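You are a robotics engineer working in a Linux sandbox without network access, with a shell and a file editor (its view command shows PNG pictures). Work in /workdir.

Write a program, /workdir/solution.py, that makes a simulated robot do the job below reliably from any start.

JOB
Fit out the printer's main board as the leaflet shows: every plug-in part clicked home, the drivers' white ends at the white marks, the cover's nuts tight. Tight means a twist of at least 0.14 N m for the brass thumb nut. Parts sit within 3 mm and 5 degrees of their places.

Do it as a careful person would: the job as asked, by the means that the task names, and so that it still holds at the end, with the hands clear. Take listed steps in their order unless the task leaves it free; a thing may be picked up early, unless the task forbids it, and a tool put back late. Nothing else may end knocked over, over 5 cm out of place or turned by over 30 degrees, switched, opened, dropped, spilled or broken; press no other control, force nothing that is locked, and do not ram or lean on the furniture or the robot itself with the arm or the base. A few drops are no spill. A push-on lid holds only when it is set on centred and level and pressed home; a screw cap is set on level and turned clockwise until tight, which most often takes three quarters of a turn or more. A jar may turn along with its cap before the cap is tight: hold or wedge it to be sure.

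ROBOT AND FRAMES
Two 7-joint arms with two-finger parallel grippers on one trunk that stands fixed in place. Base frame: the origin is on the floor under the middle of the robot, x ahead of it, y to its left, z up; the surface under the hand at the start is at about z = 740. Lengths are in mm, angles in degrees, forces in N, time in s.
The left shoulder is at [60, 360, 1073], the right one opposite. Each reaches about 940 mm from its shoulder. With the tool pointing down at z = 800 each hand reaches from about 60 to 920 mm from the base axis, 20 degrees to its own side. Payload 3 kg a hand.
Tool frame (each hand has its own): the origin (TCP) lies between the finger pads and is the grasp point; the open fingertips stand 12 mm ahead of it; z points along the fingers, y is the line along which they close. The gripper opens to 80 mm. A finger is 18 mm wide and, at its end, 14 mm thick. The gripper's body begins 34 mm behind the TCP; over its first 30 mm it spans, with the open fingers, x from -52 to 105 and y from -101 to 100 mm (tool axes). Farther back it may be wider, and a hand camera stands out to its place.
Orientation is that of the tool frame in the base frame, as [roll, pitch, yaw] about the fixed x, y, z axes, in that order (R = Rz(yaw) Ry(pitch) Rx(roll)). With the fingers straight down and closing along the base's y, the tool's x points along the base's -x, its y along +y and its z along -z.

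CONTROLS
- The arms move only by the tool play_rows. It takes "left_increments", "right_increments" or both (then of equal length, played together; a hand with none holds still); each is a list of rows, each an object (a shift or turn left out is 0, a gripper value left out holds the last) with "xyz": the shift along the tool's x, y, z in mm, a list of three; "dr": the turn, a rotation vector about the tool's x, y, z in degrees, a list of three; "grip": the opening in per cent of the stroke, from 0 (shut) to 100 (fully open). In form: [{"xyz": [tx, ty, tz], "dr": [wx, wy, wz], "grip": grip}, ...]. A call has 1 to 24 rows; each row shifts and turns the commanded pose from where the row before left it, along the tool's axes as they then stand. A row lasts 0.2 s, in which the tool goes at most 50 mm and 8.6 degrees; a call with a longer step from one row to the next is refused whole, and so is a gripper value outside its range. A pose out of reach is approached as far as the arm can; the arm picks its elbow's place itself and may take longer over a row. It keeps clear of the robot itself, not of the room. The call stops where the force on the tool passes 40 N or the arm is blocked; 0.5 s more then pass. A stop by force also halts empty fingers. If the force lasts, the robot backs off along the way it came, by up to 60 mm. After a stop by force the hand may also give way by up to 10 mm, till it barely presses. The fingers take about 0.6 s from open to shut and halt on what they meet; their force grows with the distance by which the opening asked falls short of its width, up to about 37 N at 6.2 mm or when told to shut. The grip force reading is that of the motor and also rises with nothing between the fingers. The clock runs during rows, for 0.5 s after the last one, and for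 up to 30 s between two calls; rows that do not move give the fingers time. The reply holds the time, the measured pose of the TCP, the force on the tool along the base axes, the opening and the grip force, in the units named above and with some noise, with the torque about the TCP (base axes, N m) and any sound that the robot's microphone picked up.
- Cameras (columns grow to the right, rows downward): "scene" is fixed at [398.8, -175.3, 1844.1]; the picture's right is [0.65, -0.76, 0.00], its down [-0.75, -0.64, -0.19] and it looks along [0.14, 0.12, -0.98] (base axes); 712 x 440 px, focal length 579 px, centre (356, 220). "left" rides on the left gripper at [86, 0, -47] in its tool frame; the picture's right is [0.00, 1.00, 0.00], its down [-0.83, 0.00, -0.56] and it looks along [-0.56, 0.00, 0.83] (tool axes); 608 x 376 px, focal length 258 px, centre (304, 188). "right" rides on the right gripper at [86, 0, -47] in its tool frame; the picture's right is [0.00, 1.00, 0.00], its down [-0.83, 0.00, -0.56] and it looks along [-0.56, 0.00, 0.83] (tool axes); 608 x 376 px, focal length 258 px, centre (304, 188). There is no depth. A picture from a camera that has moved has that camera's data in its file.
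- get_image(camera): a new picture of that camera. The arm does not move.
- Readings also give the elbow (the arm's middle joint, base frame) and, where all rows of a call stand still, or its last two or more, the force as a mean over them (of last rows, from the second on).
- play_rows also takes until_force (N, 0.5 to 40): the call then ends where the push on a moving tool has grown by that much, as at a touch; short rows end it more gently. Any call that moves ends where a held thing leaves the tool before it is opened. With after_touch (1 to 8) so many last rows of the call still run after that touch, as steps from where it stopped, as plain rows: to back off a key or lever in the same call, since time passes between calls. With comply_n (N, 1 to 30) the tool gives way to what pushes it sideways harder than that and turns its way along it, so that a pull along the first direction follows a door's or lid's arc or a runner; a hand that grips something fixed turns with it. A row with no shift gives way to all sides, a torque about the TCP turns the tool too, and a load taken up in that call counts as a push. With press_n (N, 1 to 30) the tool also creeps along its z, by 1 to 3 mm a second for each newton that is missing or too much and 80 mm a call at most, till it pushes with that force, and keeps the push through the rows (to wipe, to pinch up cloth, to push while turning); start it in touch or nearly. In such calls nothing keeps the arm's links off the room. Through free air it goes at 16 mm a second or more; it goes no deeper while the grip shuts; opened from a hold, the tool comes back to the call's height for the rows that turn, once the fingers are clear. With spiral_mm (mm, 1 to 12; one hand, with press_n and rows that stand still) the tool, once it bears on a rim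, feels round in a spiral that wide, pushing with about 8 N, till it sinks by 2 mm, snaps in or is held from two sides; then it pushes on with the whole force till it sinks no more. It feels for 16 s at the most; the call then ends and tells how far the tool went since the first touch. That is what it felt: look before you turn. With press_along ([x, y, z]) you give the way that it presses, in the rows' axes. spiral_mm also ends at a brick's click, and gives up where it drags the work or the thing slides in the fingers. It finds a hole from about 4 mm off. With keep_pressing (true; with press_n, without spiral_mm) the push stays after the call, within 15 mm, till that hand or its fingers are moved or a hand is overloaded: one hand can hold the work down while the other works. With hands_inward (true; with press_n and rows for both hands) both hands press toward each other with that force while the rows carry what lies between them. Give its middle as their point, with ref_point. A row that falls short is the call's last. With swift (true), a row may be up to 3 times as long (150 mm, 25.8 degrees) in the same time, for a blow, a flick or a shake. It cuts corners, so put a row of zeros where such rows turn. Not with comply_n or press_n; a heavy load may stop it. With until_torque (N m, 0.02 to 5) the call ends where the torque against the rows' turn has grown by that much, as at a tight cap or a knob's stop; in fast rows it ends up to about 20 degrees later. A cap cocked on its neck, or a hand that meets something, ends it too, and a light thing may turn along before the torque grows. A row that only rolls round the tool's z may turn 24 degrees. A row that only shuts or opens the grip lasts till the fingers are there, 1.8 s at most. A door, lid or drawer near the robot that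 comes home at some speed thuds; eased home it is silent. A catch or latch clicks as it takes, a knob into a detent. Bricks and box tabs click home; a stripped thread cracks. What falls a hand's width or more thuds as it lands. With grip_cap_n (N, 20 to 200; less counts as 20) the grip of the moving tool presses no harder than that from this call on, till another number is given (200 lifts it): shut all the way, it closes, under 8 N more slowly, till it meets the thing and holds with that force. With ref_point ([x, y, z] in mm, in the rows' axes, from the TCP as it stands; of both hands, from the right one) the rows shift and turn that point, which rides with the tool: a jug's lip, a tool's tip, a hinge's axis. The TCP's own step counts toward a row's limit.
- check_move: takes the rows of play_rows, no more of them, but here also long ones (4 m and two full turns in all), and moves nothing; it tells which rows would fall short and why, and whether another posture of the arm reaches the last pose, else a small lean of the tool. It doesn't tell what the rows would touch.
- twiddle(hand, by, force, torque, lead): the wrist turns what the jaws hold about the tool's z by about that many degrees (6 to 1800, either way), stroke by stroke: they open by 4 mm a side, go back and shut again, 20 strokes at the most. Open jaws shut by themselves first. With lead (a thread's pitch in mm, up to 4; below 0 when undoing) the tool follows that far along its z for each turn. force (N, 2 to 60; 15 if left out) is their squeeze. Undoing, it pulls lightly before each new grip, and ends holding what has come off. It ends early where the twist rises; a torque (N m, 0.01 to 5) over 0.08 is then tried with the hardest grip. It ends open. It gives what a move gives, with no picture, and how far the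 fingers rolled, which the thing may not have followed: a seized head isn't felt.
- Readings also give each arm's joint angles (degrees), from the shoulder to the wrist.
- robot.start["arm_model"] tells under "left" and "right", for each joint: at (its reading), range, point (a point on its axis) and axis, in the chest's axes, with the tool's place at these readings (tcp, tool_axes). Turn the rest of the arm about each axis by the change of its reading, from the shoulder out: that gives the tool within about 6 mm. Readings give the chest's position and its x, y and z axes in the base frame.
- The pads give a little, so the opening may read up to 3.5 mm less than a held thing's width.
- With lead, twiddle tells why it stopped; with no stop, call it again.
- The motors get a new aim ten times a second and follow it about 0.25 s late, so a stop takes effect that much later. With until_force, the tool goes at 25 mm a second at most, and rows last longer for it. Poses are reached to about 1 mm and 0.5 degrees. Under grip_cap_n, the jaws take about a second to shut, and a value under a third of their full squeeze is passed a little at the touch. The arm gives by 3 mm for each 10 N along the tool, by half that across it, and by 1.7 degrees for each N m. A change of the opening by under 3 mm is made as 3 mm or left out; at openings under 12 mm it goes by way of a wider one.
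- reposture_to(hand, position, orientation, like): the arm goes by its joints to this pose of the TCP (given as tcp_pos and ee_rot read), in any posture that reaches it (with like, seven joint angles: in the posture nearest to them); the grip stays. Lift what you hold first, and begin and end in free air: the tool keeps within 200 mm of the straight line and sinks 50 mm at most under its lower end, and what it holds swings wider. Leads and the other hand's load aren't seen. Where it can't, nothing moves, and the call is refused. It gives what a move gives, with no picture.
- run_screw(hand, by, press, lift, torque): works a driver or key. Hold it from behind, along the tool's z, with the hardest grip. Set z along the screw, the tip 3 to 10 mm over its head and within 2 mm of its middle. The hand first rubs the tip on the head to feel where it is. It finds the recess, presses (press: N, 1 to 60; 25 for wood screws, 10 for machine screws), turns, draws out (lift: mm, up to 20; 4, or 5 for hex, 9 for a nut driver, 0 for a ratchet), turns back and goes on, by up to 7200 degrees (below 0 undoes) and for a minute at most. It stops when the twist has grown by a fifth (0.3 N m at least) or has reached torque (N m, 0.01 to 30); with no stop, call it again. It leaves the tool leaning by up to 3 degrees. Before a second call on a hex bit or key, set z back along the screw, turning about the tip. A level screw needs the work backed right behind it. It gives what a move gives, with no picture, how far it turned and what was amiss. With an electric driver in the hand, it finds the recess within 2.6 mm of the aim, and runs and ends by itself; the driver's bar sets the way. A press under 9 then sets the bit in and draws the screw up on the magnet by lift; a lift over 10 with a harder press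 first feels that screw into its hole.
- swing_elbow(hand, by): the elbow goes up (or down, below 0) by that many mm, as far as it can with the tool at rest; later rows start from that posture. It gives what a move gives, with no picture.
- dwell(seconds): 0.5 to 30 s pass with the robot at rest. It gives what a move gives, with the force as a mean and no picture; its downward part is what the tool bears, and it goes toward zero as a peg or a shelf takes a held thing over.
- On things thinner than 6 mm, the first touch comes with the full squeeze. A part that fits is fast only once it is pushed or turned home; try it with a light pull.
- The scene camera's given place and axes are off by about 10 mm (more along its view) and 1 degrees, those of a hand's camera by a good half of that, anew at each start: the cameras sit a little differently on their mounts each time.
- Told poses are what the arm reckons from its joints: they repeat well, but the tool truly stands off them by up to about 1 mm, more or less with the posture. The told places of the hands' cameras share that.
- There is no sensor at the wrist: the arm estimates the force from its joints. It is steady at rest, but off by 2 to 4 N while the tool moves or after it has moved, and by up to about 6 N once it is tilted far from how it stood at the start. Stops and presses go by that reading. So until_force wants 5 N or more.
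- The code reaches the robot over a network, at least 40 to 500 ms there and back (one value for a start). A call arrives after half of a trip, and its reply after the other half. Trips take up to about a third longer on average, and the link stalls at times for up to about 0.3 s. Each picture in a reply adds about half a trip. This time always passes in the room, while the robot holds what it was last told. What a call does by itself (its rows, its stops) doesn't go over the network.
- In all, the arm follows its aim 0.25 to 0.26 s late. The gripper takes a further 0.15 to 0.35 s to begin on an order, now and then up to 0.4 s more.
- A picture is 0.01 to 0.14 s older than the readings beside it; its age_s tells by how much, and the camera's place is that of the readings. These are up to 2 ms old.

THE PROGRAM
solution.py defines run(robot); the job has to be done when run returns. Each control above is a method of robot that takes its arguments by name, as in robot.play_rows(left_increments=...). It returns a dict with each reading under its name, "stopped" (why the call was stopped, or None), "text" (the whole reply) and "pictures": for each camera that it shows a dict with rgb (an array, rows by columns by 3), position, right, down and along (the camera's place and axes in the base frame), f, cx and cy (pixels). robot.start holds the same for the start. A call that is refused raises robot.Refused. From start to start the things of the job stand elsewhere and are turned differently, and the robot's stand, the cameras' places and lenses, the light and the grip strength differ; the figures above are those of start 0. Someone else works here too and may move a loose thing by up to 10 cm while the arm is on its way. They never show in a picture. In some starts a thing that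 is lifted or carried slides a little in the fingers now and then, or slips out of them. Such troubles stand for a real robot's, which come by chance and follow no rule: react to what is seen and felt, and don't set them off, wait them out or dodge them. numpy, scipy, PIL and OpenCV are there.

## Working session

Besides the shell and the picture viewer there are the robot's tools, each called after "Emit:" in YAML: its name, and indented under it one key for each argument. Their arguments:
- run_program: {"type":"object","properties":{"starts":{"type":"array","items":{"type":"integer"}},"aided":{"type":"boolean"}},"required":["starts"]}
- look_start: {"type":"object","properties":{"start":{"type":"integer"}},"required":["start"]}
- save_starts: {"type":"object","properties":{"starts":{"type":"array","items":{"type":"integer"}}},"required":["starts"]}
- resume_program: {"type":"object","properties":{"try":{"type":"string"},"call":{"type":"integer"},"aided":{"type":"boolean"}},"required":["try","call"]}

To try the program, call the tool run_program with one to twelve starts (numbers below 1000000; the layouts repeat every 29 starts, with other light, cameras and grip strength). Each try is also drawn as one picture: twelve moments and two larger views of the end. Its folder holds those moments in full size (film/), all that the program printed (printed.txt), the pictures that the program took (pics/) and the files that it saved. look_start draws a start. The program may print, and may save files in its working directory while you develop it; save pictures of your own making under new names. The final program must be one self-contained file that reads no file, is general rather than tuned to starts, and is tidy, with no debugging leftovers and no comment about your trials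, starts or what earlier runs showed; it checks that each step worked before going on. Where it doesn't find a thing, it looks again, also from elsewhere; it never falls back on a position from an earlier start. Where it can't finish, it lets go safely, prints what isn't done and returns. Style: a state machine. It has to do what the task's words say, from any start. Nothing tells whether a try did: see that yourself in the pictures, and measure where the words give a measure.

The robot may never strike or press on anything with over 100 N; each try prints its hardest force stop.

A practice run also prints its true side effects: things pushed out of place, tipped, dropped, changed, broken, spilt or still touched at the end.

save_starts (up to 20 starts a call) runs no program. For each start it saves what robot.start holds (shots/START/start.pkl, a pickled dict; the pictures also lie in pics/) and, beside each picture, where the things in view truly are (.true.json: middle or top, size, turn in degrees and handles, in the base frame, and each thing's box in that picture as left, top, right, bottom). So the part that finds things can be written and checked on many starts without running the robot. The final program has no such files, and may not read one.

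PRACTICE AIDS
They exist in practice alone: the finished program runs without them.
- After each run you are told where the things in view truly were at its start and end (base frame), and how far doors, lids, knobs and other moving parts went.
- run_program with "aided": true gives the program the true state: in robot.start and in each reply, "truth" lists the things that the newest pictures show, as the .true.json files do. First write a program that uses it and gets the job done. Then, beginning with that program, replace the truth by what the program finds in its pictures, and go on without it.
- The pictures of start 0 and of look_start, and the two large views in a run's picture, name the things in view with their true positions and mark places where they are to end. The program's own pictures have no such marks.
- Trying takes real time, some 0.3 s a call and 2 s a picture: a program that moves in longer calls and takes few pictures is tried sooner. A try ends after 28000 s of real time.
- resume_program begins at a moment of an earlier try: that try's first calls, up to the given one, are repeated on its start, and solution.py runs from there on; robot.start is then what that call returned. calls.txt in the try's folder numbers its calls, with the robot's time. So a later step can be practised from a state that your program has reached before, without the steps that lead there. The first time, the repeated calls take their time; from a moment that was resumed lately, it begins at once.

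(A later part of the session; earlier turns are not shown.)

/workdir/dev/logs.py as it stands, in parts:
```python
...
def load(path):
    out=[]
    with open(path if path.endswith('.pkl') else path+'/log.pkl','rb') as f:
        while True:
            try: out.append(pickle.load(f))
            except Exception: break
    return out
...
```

```bash
cd /workdir; for r in 010 011 013; do echo "== $r"; cut -c1-260 runs/${r}_start0/printed.txt | tail -45; done
```

```text
== 010
resume left t 339.1 at [580.2 -45.5 814.5] err [0. 0. 0.] F [-0.1, 1.3, -1.7] T [-0.01, 0.27, 0.11] gap 29.4 0.1 ['fingers rolled: 900.0', 'strokes: 6']
[-1.3, 51.5, 45.1, 99.0, -47.6, 49.6, -195.2] [-179.0, -0.2, -80.6]
free 8 -168:0.01 -176:0.17 175:0.28 168:0.08 160:0.31
 left t 348.6 at [580.5 -45.6 814.8] err [ 0.3 -0.1  0.3] F [0.2, 2.8, -1.9] T [-0.2, -0.08, 0.31] gap 29.4 0.2 
free -8 168:0.21 176:0.24 -177:0.12 -169:0.06 -160:0.23
 left t 354.8 at [580.5 -45.  814.6] err [0.3 0.5 0.1] F [0.2, 1.6, -3.4] T [-0.1, -0.04, 0.23] gap 29.4 0.0 
grip left t 356.0 at [580.5 -45.  814.6] err [0.3 0.5 0.1] F [0.1, 2.0, -3.2] T [-0.09, 0.01, 0.24] gap 18.2 36.9 
nut 8 91:0.13 84:0.07 76:0.12 67:0.18 60:0.16 51:0.10 44:0.16 36:0.20 28:0.18 20:0.19 11:0.01 4:0.22 -4:0.04 -13:0.11 -20:0.19 -28:0.02 -36:0.08 -44:0.25 -52:0.39 -60:0.31 -68:0.15 -76:0.23 -84:0.19 -92:0.00
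 left t 387.2 at [580.  -45.  814.3] err [-0.2  0.5  0.4] F [1.5, 1.6, -0.9] T [-0.16, 0.06, 0.0] gap 18.2 37.3 
grip left t 388.5 at [580.  -45.  814.3] err [-0.2  0.5  0.4] F [0.9, 1.3, -0.6] T [-0.09, 0.12, 0.01] gap 32.2 0.0 
== 011
[([580.0, -45.0, 808.0], -44.0)]
twiddle 0.1 left t 362.1 at [580.  -45.3 814.6] err [0. 0. 0.] F [1.0, 0.3, -1.0] T [-0.05, -0.09, 0.18] gap 29.4 0.1 ['fingers rolled: 150.0', 'strokes: 3']
[([580.0, -45.0, 808.0], 167.0)]
twiddle 0.1 left t 384.4 at [580.2 -45.1 814.5] err [0. 0. 0.] F [-0.2, 1.1, 0.1] T [-0.05, -0.15, 0.06] gap 29.4 0.0 ['fingers rolled: 41.0', 'strokes: 3', 'stopped: the twist at the wrist rose to the torque asked for']
[([580.0, -45.0, 808.0], 121.0)]
twiddle 0.14 left t 397.1 at [580.  -45.1 814.5] err [0. 0. 0.] F [1.9, 0.9, 0.0] T [0.01, 0.28, 0.33] gap 29.4 0.1 ['fingers rolled: 2.0', 'strokes: 2', 'stopped: the twist at the wrist rose to the torque asked for']
[([580.0, -45.0, 808.0], 113.0)]
twiddle 0.2 left t 416.1 at [579.5 -44.7 815.1] err [0. 0. 0.] F [0.9, 1.2, -0.2] T [-0.12, -0.13, 0.11] gap 29.4 0.2 ['fingers rolled: 150.0', 'strokes: 3']
[([580.0, -45.0, 808.0], 110.0)]
twiddle 0.3 left t 433.3 at [579.5 -43.9 816.1] err [0. 0. 0.] F [0.2, 1.3, -1.6] T [-0.13, -0.2, 0.1] gap 29.6 0.0 ['fingers rolled: 150.0', 'strokes: 2']
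[([580.0, -45.0, 808.0], 109.0)]
twiddle 0.45 left t 448.9 at [579.  -43.4 816.8] err [0. 0. 0.] F [0.1, 2.6, 0.0] T [-0.2, -0.16, 0.15] gap 30.4 0.0 ['fingers rolled: 150.0', 'strokes: 2']
[([580.0, -45.0, 808.0], 108.0)]
twiddle 0.7 left t 472.2 at [580.2 -45.2 817.3] err [0. 0. 0.] F [-0.8, 2.1, -0.2] T [-0.25, 0.08, 0.04] gap 29.4 0.1 ['fingers rolled: 150.0', 'strokes: 3']
[([580.0, -45.0, 808.0], 106.0)]
== 013
wall 1798094232.6183052
{'name': 'red fuse', 'centre': [513.0, 241.0, 743.0], 'size': [5.0, 19.0, 20.0], 'yaw': 0.0, 'tilt': 90, 'foot_top_z': [740.0, 745.0]}
go right t 1.2 at [ 449.9 -380.   999.8] err [-0.1  0.  -0.2] F [1.1, 0.3, 1.1] T [-0.17, 0.2, -0.01] gap 80.1 0.1 
go left t 5.1 at [505.8 240.7 790. ] err [-0.2 -0.3  0. ] F [0.9, 0.5, -0.7] T [-0.02, 0.19, 0.35] gap 28.6 0.0 
go left t 6.3 at [505.4 240.9 756.2] err [-0.6 -0.1  0.2] F [2.4, 0.1, 0.6] T [0.22, 0.13, 0.33] gap 28.6 0.0 
step left t 7.5 at [505.9 241.6 755.1] err [-0.1  0.6  0.1] F [1.7, 0.5, 0.5] T [0.16, 0.0, 0.32] gap 28.6 0.1 
step left t 8.8 at [505.9 241.6 754.1] err [-0.1  0.6  0.1] F [0.8, 0.1, -0.6] T [0.09, -0.08, 0.38] gap 28.6 0.0 
step left t 10.0 at [506.  241.6 753.2] err [0.  0.6 0.2] F [0.8, -0.4, -0.8] T [0.14, -0.04, 0.37] gap 28.6 0.1 
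step left t 11.2 at [506.1 241.7 752.5] err [0.1 0.7 0.5] F [0.3, -0.6, -0.5] T [0.16, -0.06, 0.39] gap 28.6 0.0 
step left t 12.4 at [506.1 241.7 752.5] err [0.1 0.7 1.5] F [-0.1, -0.3, 1.4] T [0.16, -0.04, 0.4] gap 28.6 0.1 
step left t 13.7 at [506.1 241.8 752.5] err [0.1 0.8 0. ] F [0.5, -0.5, -1.2] T [0.15, -0.06, 0.4] gap 28.6 0.0 
grip left t 15.1 at [506.1 241.7 752.5] err [0.1 0.7 0. ] F [0.5, -0.3, -1.4] T [0.12, -0.05, 0.38] gap 17.7 37.0 
go left t 16.4 at [506.1 241.3 800.2] err [0.1 0.3 0.2] F [-0.3, 1.4, -1.0] T [-0.06, -0.12, 0.07] gap 17.7 36.9 
go left t 21.5 at [470.3  -0.4 899.4] err [ 0.3 -0.4 -0.6] F [0.2, 1.5, -2.6] T [-0.39, 0.09, 0.35] gap 17.7 36.2 
go right t 28.0 at [470.2 -68.3 954.2] err [ 0.2  0.3 -0.2] F [0.0, -0.7, 0.2] T [0.09, 0.17, 0.03] gap 27.3 0.1 
50 every row is in reach
go right t 29.9 at [469.9 -47.1 932.5] err [-0.1  0.3 -0.7] F [0.8, -0.5, 0.8] T [-0.16, -0.08, 0.27] gap 27.3 0.1 
30 every row is in reach
go right t 31.3 at [469.8 -33.4 919. ] err [-0.2 -0.2 -0.1] F [1.0, 0.1, 1.2] T [-0.17, 0.01, 0.05] gap 27.3 0.0 
22 every row is in reach
go right t 32.2 at [469.7 -27.1 913.1] err [-0.3  0.5 -0.3] F [0.3, 0.2, 1.2] T [-0.15, -0.04, 0.03] gap 27.3 0.0 
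18 every row is in reach
go right t 33.2 at [469.9 -24.5 910.2] err [-0.1  0.2 -0.4] F [0.0, 0.5, 1.2] T [-0.27, -0.13, 0.12] gap 27.3 0.1 
16 every row is in reach
go right t 34.1 at [470.2 -23.3 909. ] err [ 0.2  0.  -0.2] F [-0.8, 0.1, 0.2] T [-0.11, 0.02, 0.01] gap 27.3 0.0 
grip right t 35.7 at [470.1 -23.4 909. ] err [ 0.1 -0.1 -0.2] F [-1.3, 0.1, 0.6] T [-0.14, -0.01, 0.01] gap 17.7 37.2 
 left t 35.7 at [470.1  -0.1 899.5] err [ 0.1 -0.1 -0.5] F [0.1, -2.2, -4.8] T [-0.11, -0.14, 0.46] gap 17.7 36.9 
grip left t 37.0 at [470.1  -0.1 899.5] err [ 0.1 -0.1 -0.5] F [-0.2, -2.3, -4.7] T [-0.12, -0.12, 0.44] gap 27.8 0.1 
 right t 37.0 at [470.2 -23.4 909. ] err [ 0.2 -0.1 -0.2] F [-0.9, 0.0, 0.6] T [-0.13, -0.02, 0.02] gap 17.7 36.6 
go left t 38.4 at [469.4  56.5 955.5] err [-0.6 -0.1 -1.1] F [1.2, 1.2, -2.2] T [-0.26, -0.1, 0.01] gap 27.8 0.1 
go left t 40.8 at [450.1 380.2 999.6] err [ 0.1  0.2 -0.4] F [1.2, 1.6, -1.4] T [-0.09, 0.02, 0.21] gap 27.8 0.0 
go right t 42.7 at [519.6 -99.8 899.7] err [-0.4  0.2 -0.3] F [-0.9, 0.7, 1.7] T [-0.19, -0.04, 0.32] gap 17.7 36.9 
go right t 44.2 at [ 601.5 -122.8  826.1] err [ 0.1 -0.1 -0.2] F [0.3, -0.5, 2.7] T [0.04, -0.09, -0.01] gap 17.7 36.9 
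go right t 45.4 at [ 601.5 -123.4  795.6] err [ 0.1 -0.7 -0.7] F [0.0, -0.8, 0.9] T [0.02, 0.06, -0.05] gap 17.7 37.3 
go right t 46.4 at [ 601.5 -123.3  792.4] err [ 0.1 -0.6  0.1] F [0.8, -0.6, 1.9] T [0.01, 0.15, 0.11] gap 17.7 37.5 
step right t 47.6 at [ 602.2 -123.   790.9] err [ 0.8 -0.3  0.6] F [2.9, -2.0, 4.8] T [-0.27, -0.02, -0.04] gap 17.7 36.5 
step right t 48.9 at [ 602.3 -123.   789.6] err [ 0.9 -0.3  1.3] F [2.5, -2.1, 6.6] T [-0.17, 0.06, 0.06] gap 17.7 36.6 
step right t 50.1 at [ 602.3 -123.   788.8] err [ 0.9 -0.3  2.5] F [1.3, -2.4, 8.7] T [-0.24, -0.11, -0.02] gap 17.7 37.1 
step right t 51.4 at [ 602.2 -123.1  787.8] err [ 0.8 -0.4  3.5] F [0.0, -2.7, 10.7] T [-0.1, -0.19, 0.03] gap 17.7 37.3 
step right t 52.6 at [ 602.  -123.2  786.9] err [ 0.6 -0.5  4.6] F [-1.3, -3.6, 13.4] T [0.03, -0.21, 0.1] gap 17.7 37.1 
press right t 54.4 at [ 602.2 -123.   781.7] err [0. 0. 0.] F [-4.9, -4.5, 20.7] T [-0.13, 0.04, -0.1] gap 17.7 37.0 ['heard: snap']
grip right t 56.5 at [ 602.  -123.1  781.7] err [-0.2 -0.1  0. ] F [-0.5, 0.4, 2.5] T [-0.09, -0.03, -0.1] gap 27.8 0.1 
go right t 57.7 at [ 600.5 -122.4  808.4] err [-0.9  0.3 -7.9] F [-0.4, -0.1, 1.4] T [0.04, 0.0, -0.22] gap 27.8 0.0 
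wall 1798094286.5221264
```

```bash
cd /workdir; export OMP_NUM_THREADS=1 OPENBLAS_NUM_THREADS=1; python -c "
import pickle
s=pickle.load(open('shots/0/start.pkl','rb'))
for k in('left','right'): print(k,{a:b for a,b in s['arm_model'][k].items() if a in('range','at')})
print(s['text'][-900:])
"; grep -h -i "left the tool\|slip\|meet the other" -r runs/*/printed.txt | cut -c1-400 | head; cat dev/mont.py; ls shots/0 shots/0/pics
```

```text
left {'at': [19.1, -7.31, 5.38, 134.37, 0.85, 52.9, 23.91], 'range': [[-164.0, 164.0], [-99.0, 99.0], [-164.0, 164.0], [6.0, 174.0], [-164.0, 164.0], [-33.0, 179.0], [-209.0, 119.0]]}
right {'at': [6.48, -22.44, 7.21, 146.41, 3.31, 55.9, 11.29], 'range': [[-164.0, 164.0], [-99.0, 99.0], [-164.0, 164.0], [6.0, 174.0], [-164.0, 164.0], [-33.0, 179.0], [-209.0, 119.0]]}
t: 0.0
left_tcp_pos: [501.9, 157.9, 1023.9]
left_ee_rot: [-180.0, 0.0, 180.0]
left_wrist_force: [0.0, 0.0, 0.0]
left_torque: [0.0, 0.0, 0.0]
left_finger_gap: 80.1
left_gripper_force: 0.1
left_joint angles: [19.1, -7.3, 5.4, 134.4, 0.9, 52.9, 23.9]
left_elbow: [96.0, 339.1, 1397.2]
right_tcp_pos: [456.6, -261.5, 1042.4]
right_ee_rot: [-180.0, 0.0, -180.0]
right_wrist_force: [0.0, 0.0, 0.0]
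right_torque: [0.0, 0.0, 0.0]
right_finger_gap: 80.1
right_gripper_force: 0.0
right_joint angles: [6.5, -22.4, 7.2, 146.4, 3.3, 55.9, 11.3]
right_elbow: [13.9, -355.0, 1395.7]
chest position: [-0.0, 0.3, 1072.9]
chest axes: [[1.0, 0.0, 0.0], [0.0, 1.0, 0.0], [0.0, 0.0, 1.0]]
{'stopped': None, 'text': 'left hand would fall short: row 1 (row 1: the arm would meet the other arm; short by 52.0 mm and 0.0 degrees; no clear posture reaches the last pose from here; it does with the tool turned by [-15.0, 0.0, 0.0] degrees about the base axes)', 'left hand would fall short': 'row 1 (row 1: the arm would meet the other arm; short by 52.0 mm and 0.0 degrees; no clear posture re
go left t 37.2 at [374.9 190.7 831.2] err [0. 0. 0.] [0. 0. 0.] F [1.0, -0.3, -0.8] T [0.04, -0.03, 0.04] gap 0.0 29.2 ['stopped in row 3 (left hand): the held thing left the tool; the commanded pose is now the measured one']
go right t 26.9 at [ 468.1 -264.3  954.7] err [0. 0. 0.] F [-0.3, -1.9, 1.1] T [0.15, -0.14, -0.04] gap 27.3 0.1 ['right hand out of reach, approached as far as the arm can: row 1 (row 1: the arm would meet the other arm; short by 40.0 mm and 6.0 degrees)']
go right t 31.1 at [ 468.1 -263.1  954.6] err [0. 0. 0.] F [-0.8, -1.6, -0.2] T [0.2, -0.18, 0.11] gap 27.0 0.2 ['right hand out of reach, approached as far as the arm can: row 1 (row 1: the arm would meet the other arm; short by 40.0 mm and 6.0 degrees)']
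go right t 30.4 at [ 468.  -262.9  954.8] err [0. 0. 0.] F [1.7, -2.4, 0.1] T [0.22, 0.05, 0.01] gap 27.0 0.0 ['right hand out of reach, approached as far as the arm can: row 1 (row 1: the arm would meet the other arm; short by 40.0 mm and 6.0 degrees)']
import sys,pickle,numpy as np
from PIL import Image, ImageDraw
def mont(ims,cols,out,labels=None):
    ims=[Image.fromarray(i) if isinstance(i,np.ndarray) else i for i in ims]
    w=max(i.width for i in ims);h=max(i.height for i in ims)
    W=Image.new('RGB',(w*min(cols,len(ims)),h*((len(ims)+cols-1)//cols)))
    d=ImageDraw.Draw(W)
    for k,i in enumerate(ims):
        W.paste(i,((k%cols)*w,(k//cols)*h))
        if labels: d.text(((k%cols)*w+2,(k//cols)*h+2),str(labels[k]),fill=(255,255,0))
    W.save(out)
def crop(rgb,u,v,r,s,rot=False):
    im=Image.fromarray(rgb).crop((int(u-r),int(v-r),int(u+r),int(v+r))).resize((2*r*s,2*r*s),Image.BICUBIC)
    return im.rotate(180) if rot else im
shots/0:
pics
start.pkl

shots/0/pics:
000_left.json
000_left.png
000_left.true.json
000_right.json
000_right.png
000_right.true.json
000_scene.json
000_scene.png
000_scene.true.json
```

View /workdir/tmp/scenes0.png

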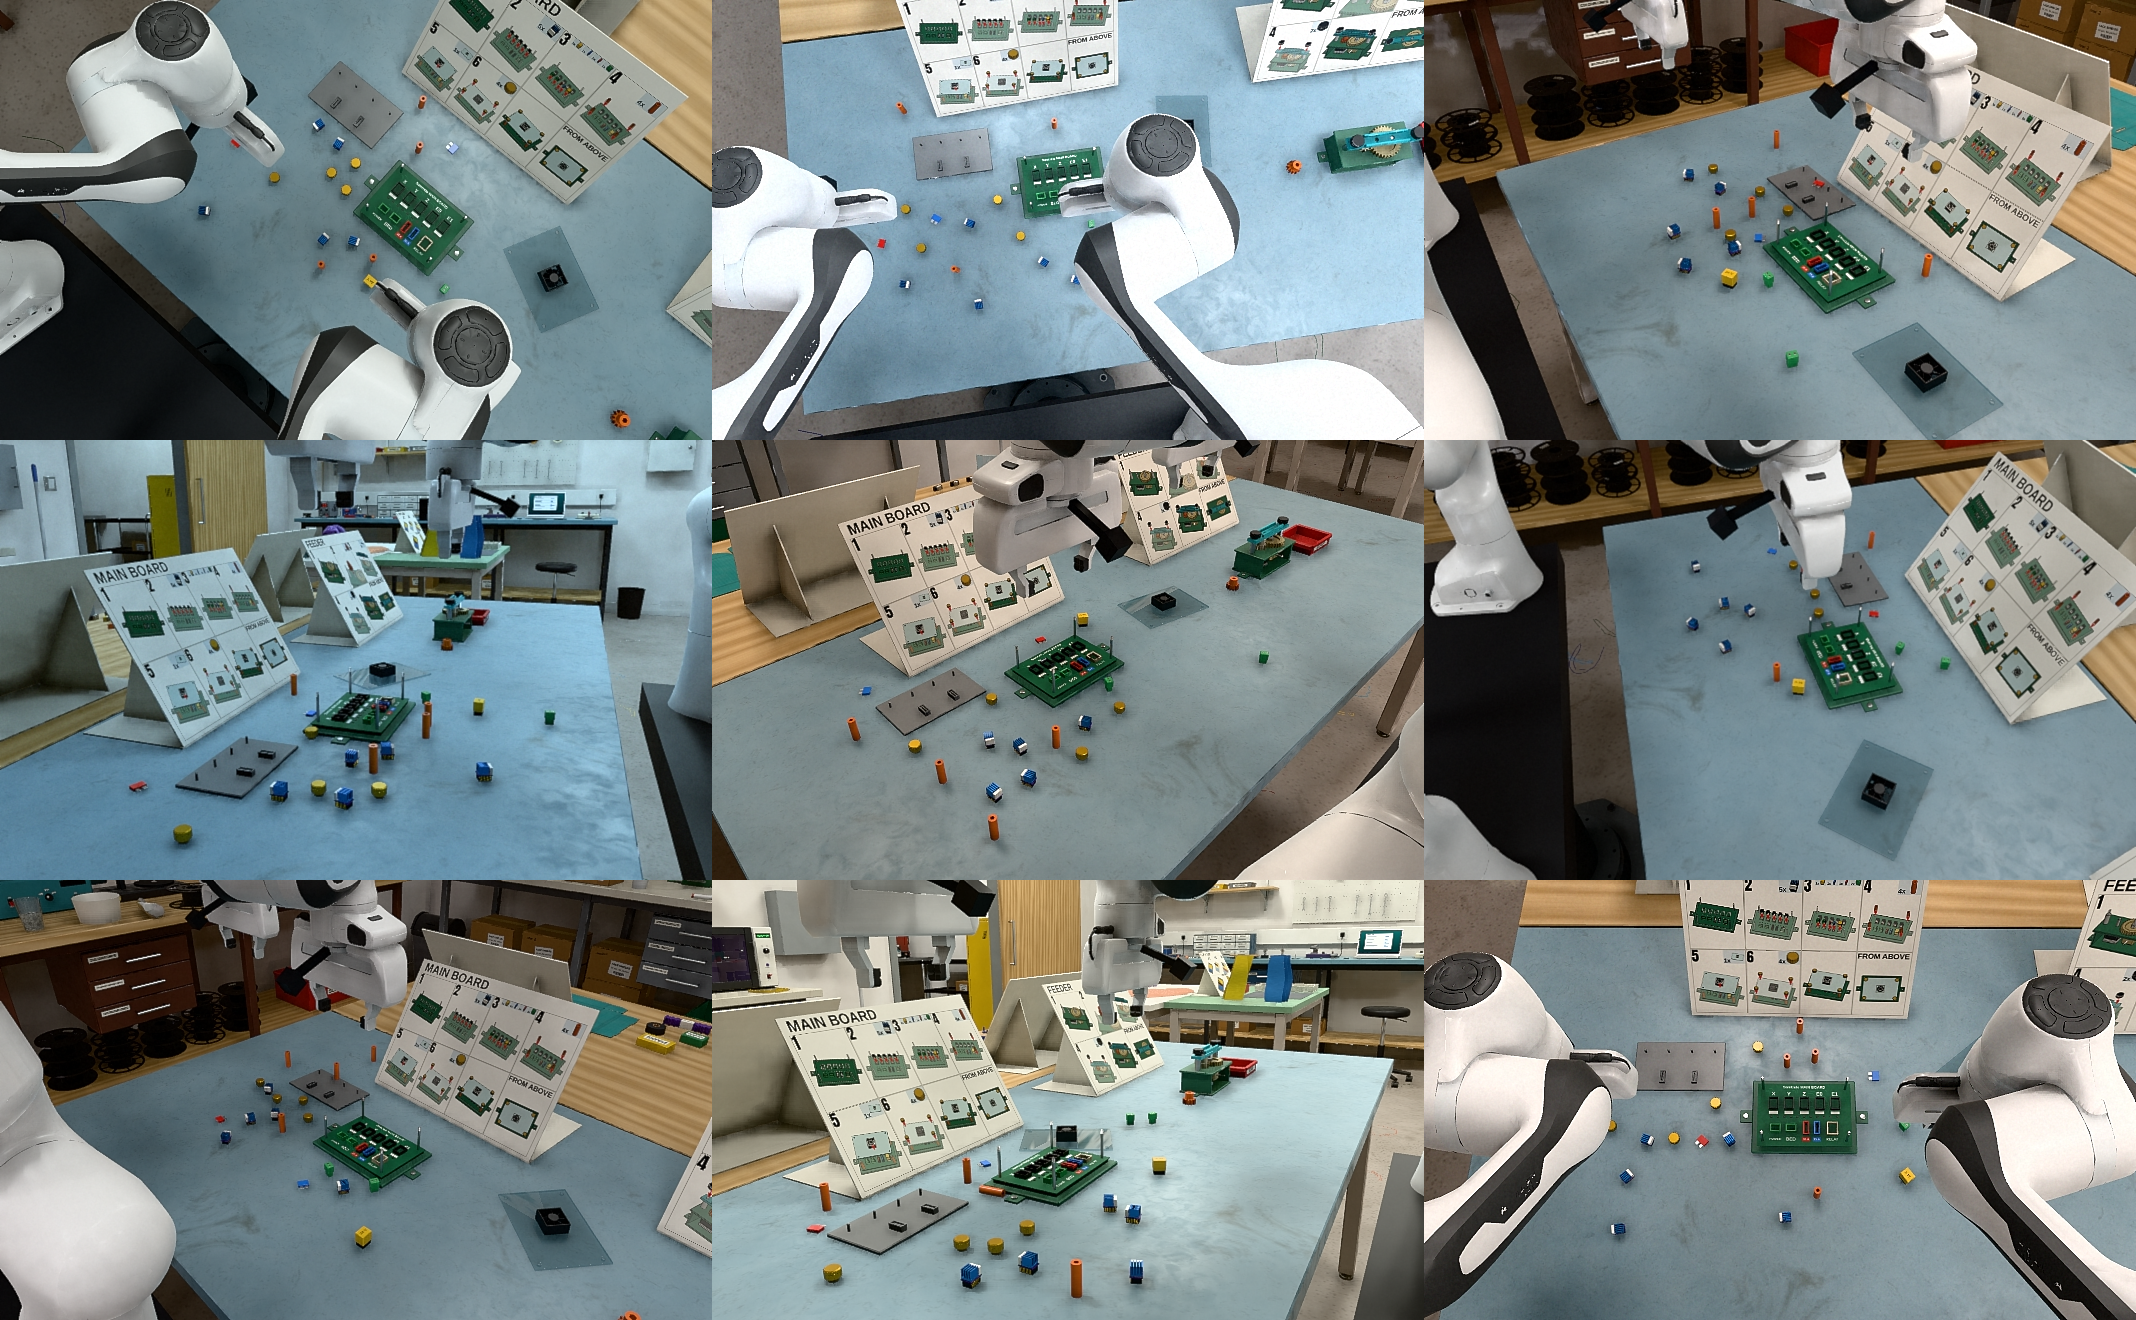

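```bash
cd /workdir; diff runs/012_start0/solution.py runs/013_start0/solution.py; cut -c1-220 runs/012_start0/printed.txt | sed -n 12,22p; ls src
```

```text
104c104
<     RA=down(-90,45); RB=down(90,45)
---
>     RA=down(-90,-45); RB=down(90,-45)
grip left t 14.9 at [506.4 241.  752.5] err [0.4 0.  0. ] F [0.5, -0.1, -0.8] T [0.16, -0.06, 0.32] gap 17.7 37.1 
go left t 16.1 at [505.3 241.2 799.7] err [-0.7  0.2 -0.3] F [0.5, 0.3, -1.0] T [0.16, -0.03, 0.18] gap 17.7 36.9 
go left t 21.4 at [470.1  -0.4 899.5] err [ 0.1 -0.4 -0.5] F [1.1, 1.6, -0.6] T [-0.07, 0.25, 0.32] gap 17.7 37.6 
go right t 26.9 at [ 468.1 -264.3  954.7] err [0. 0. 0.] F [-0.3, -1.9, 1.1] T [0.15, -0.14, -0.04] gap 27.3 0.1 ['right hand out of reach, approached as far as the arm can: row 1 (row 1: the arm would meet the other arm
Traceback (most recent call last):
  File "solution.py", line 113, in run
    print(s,robot.check_move(right_increments=rows)['text'])
a_base.py
b1_vision.py
b2_models.py
b3_scene.py
b4_world.py
c_arm.py
d_plan.py
```

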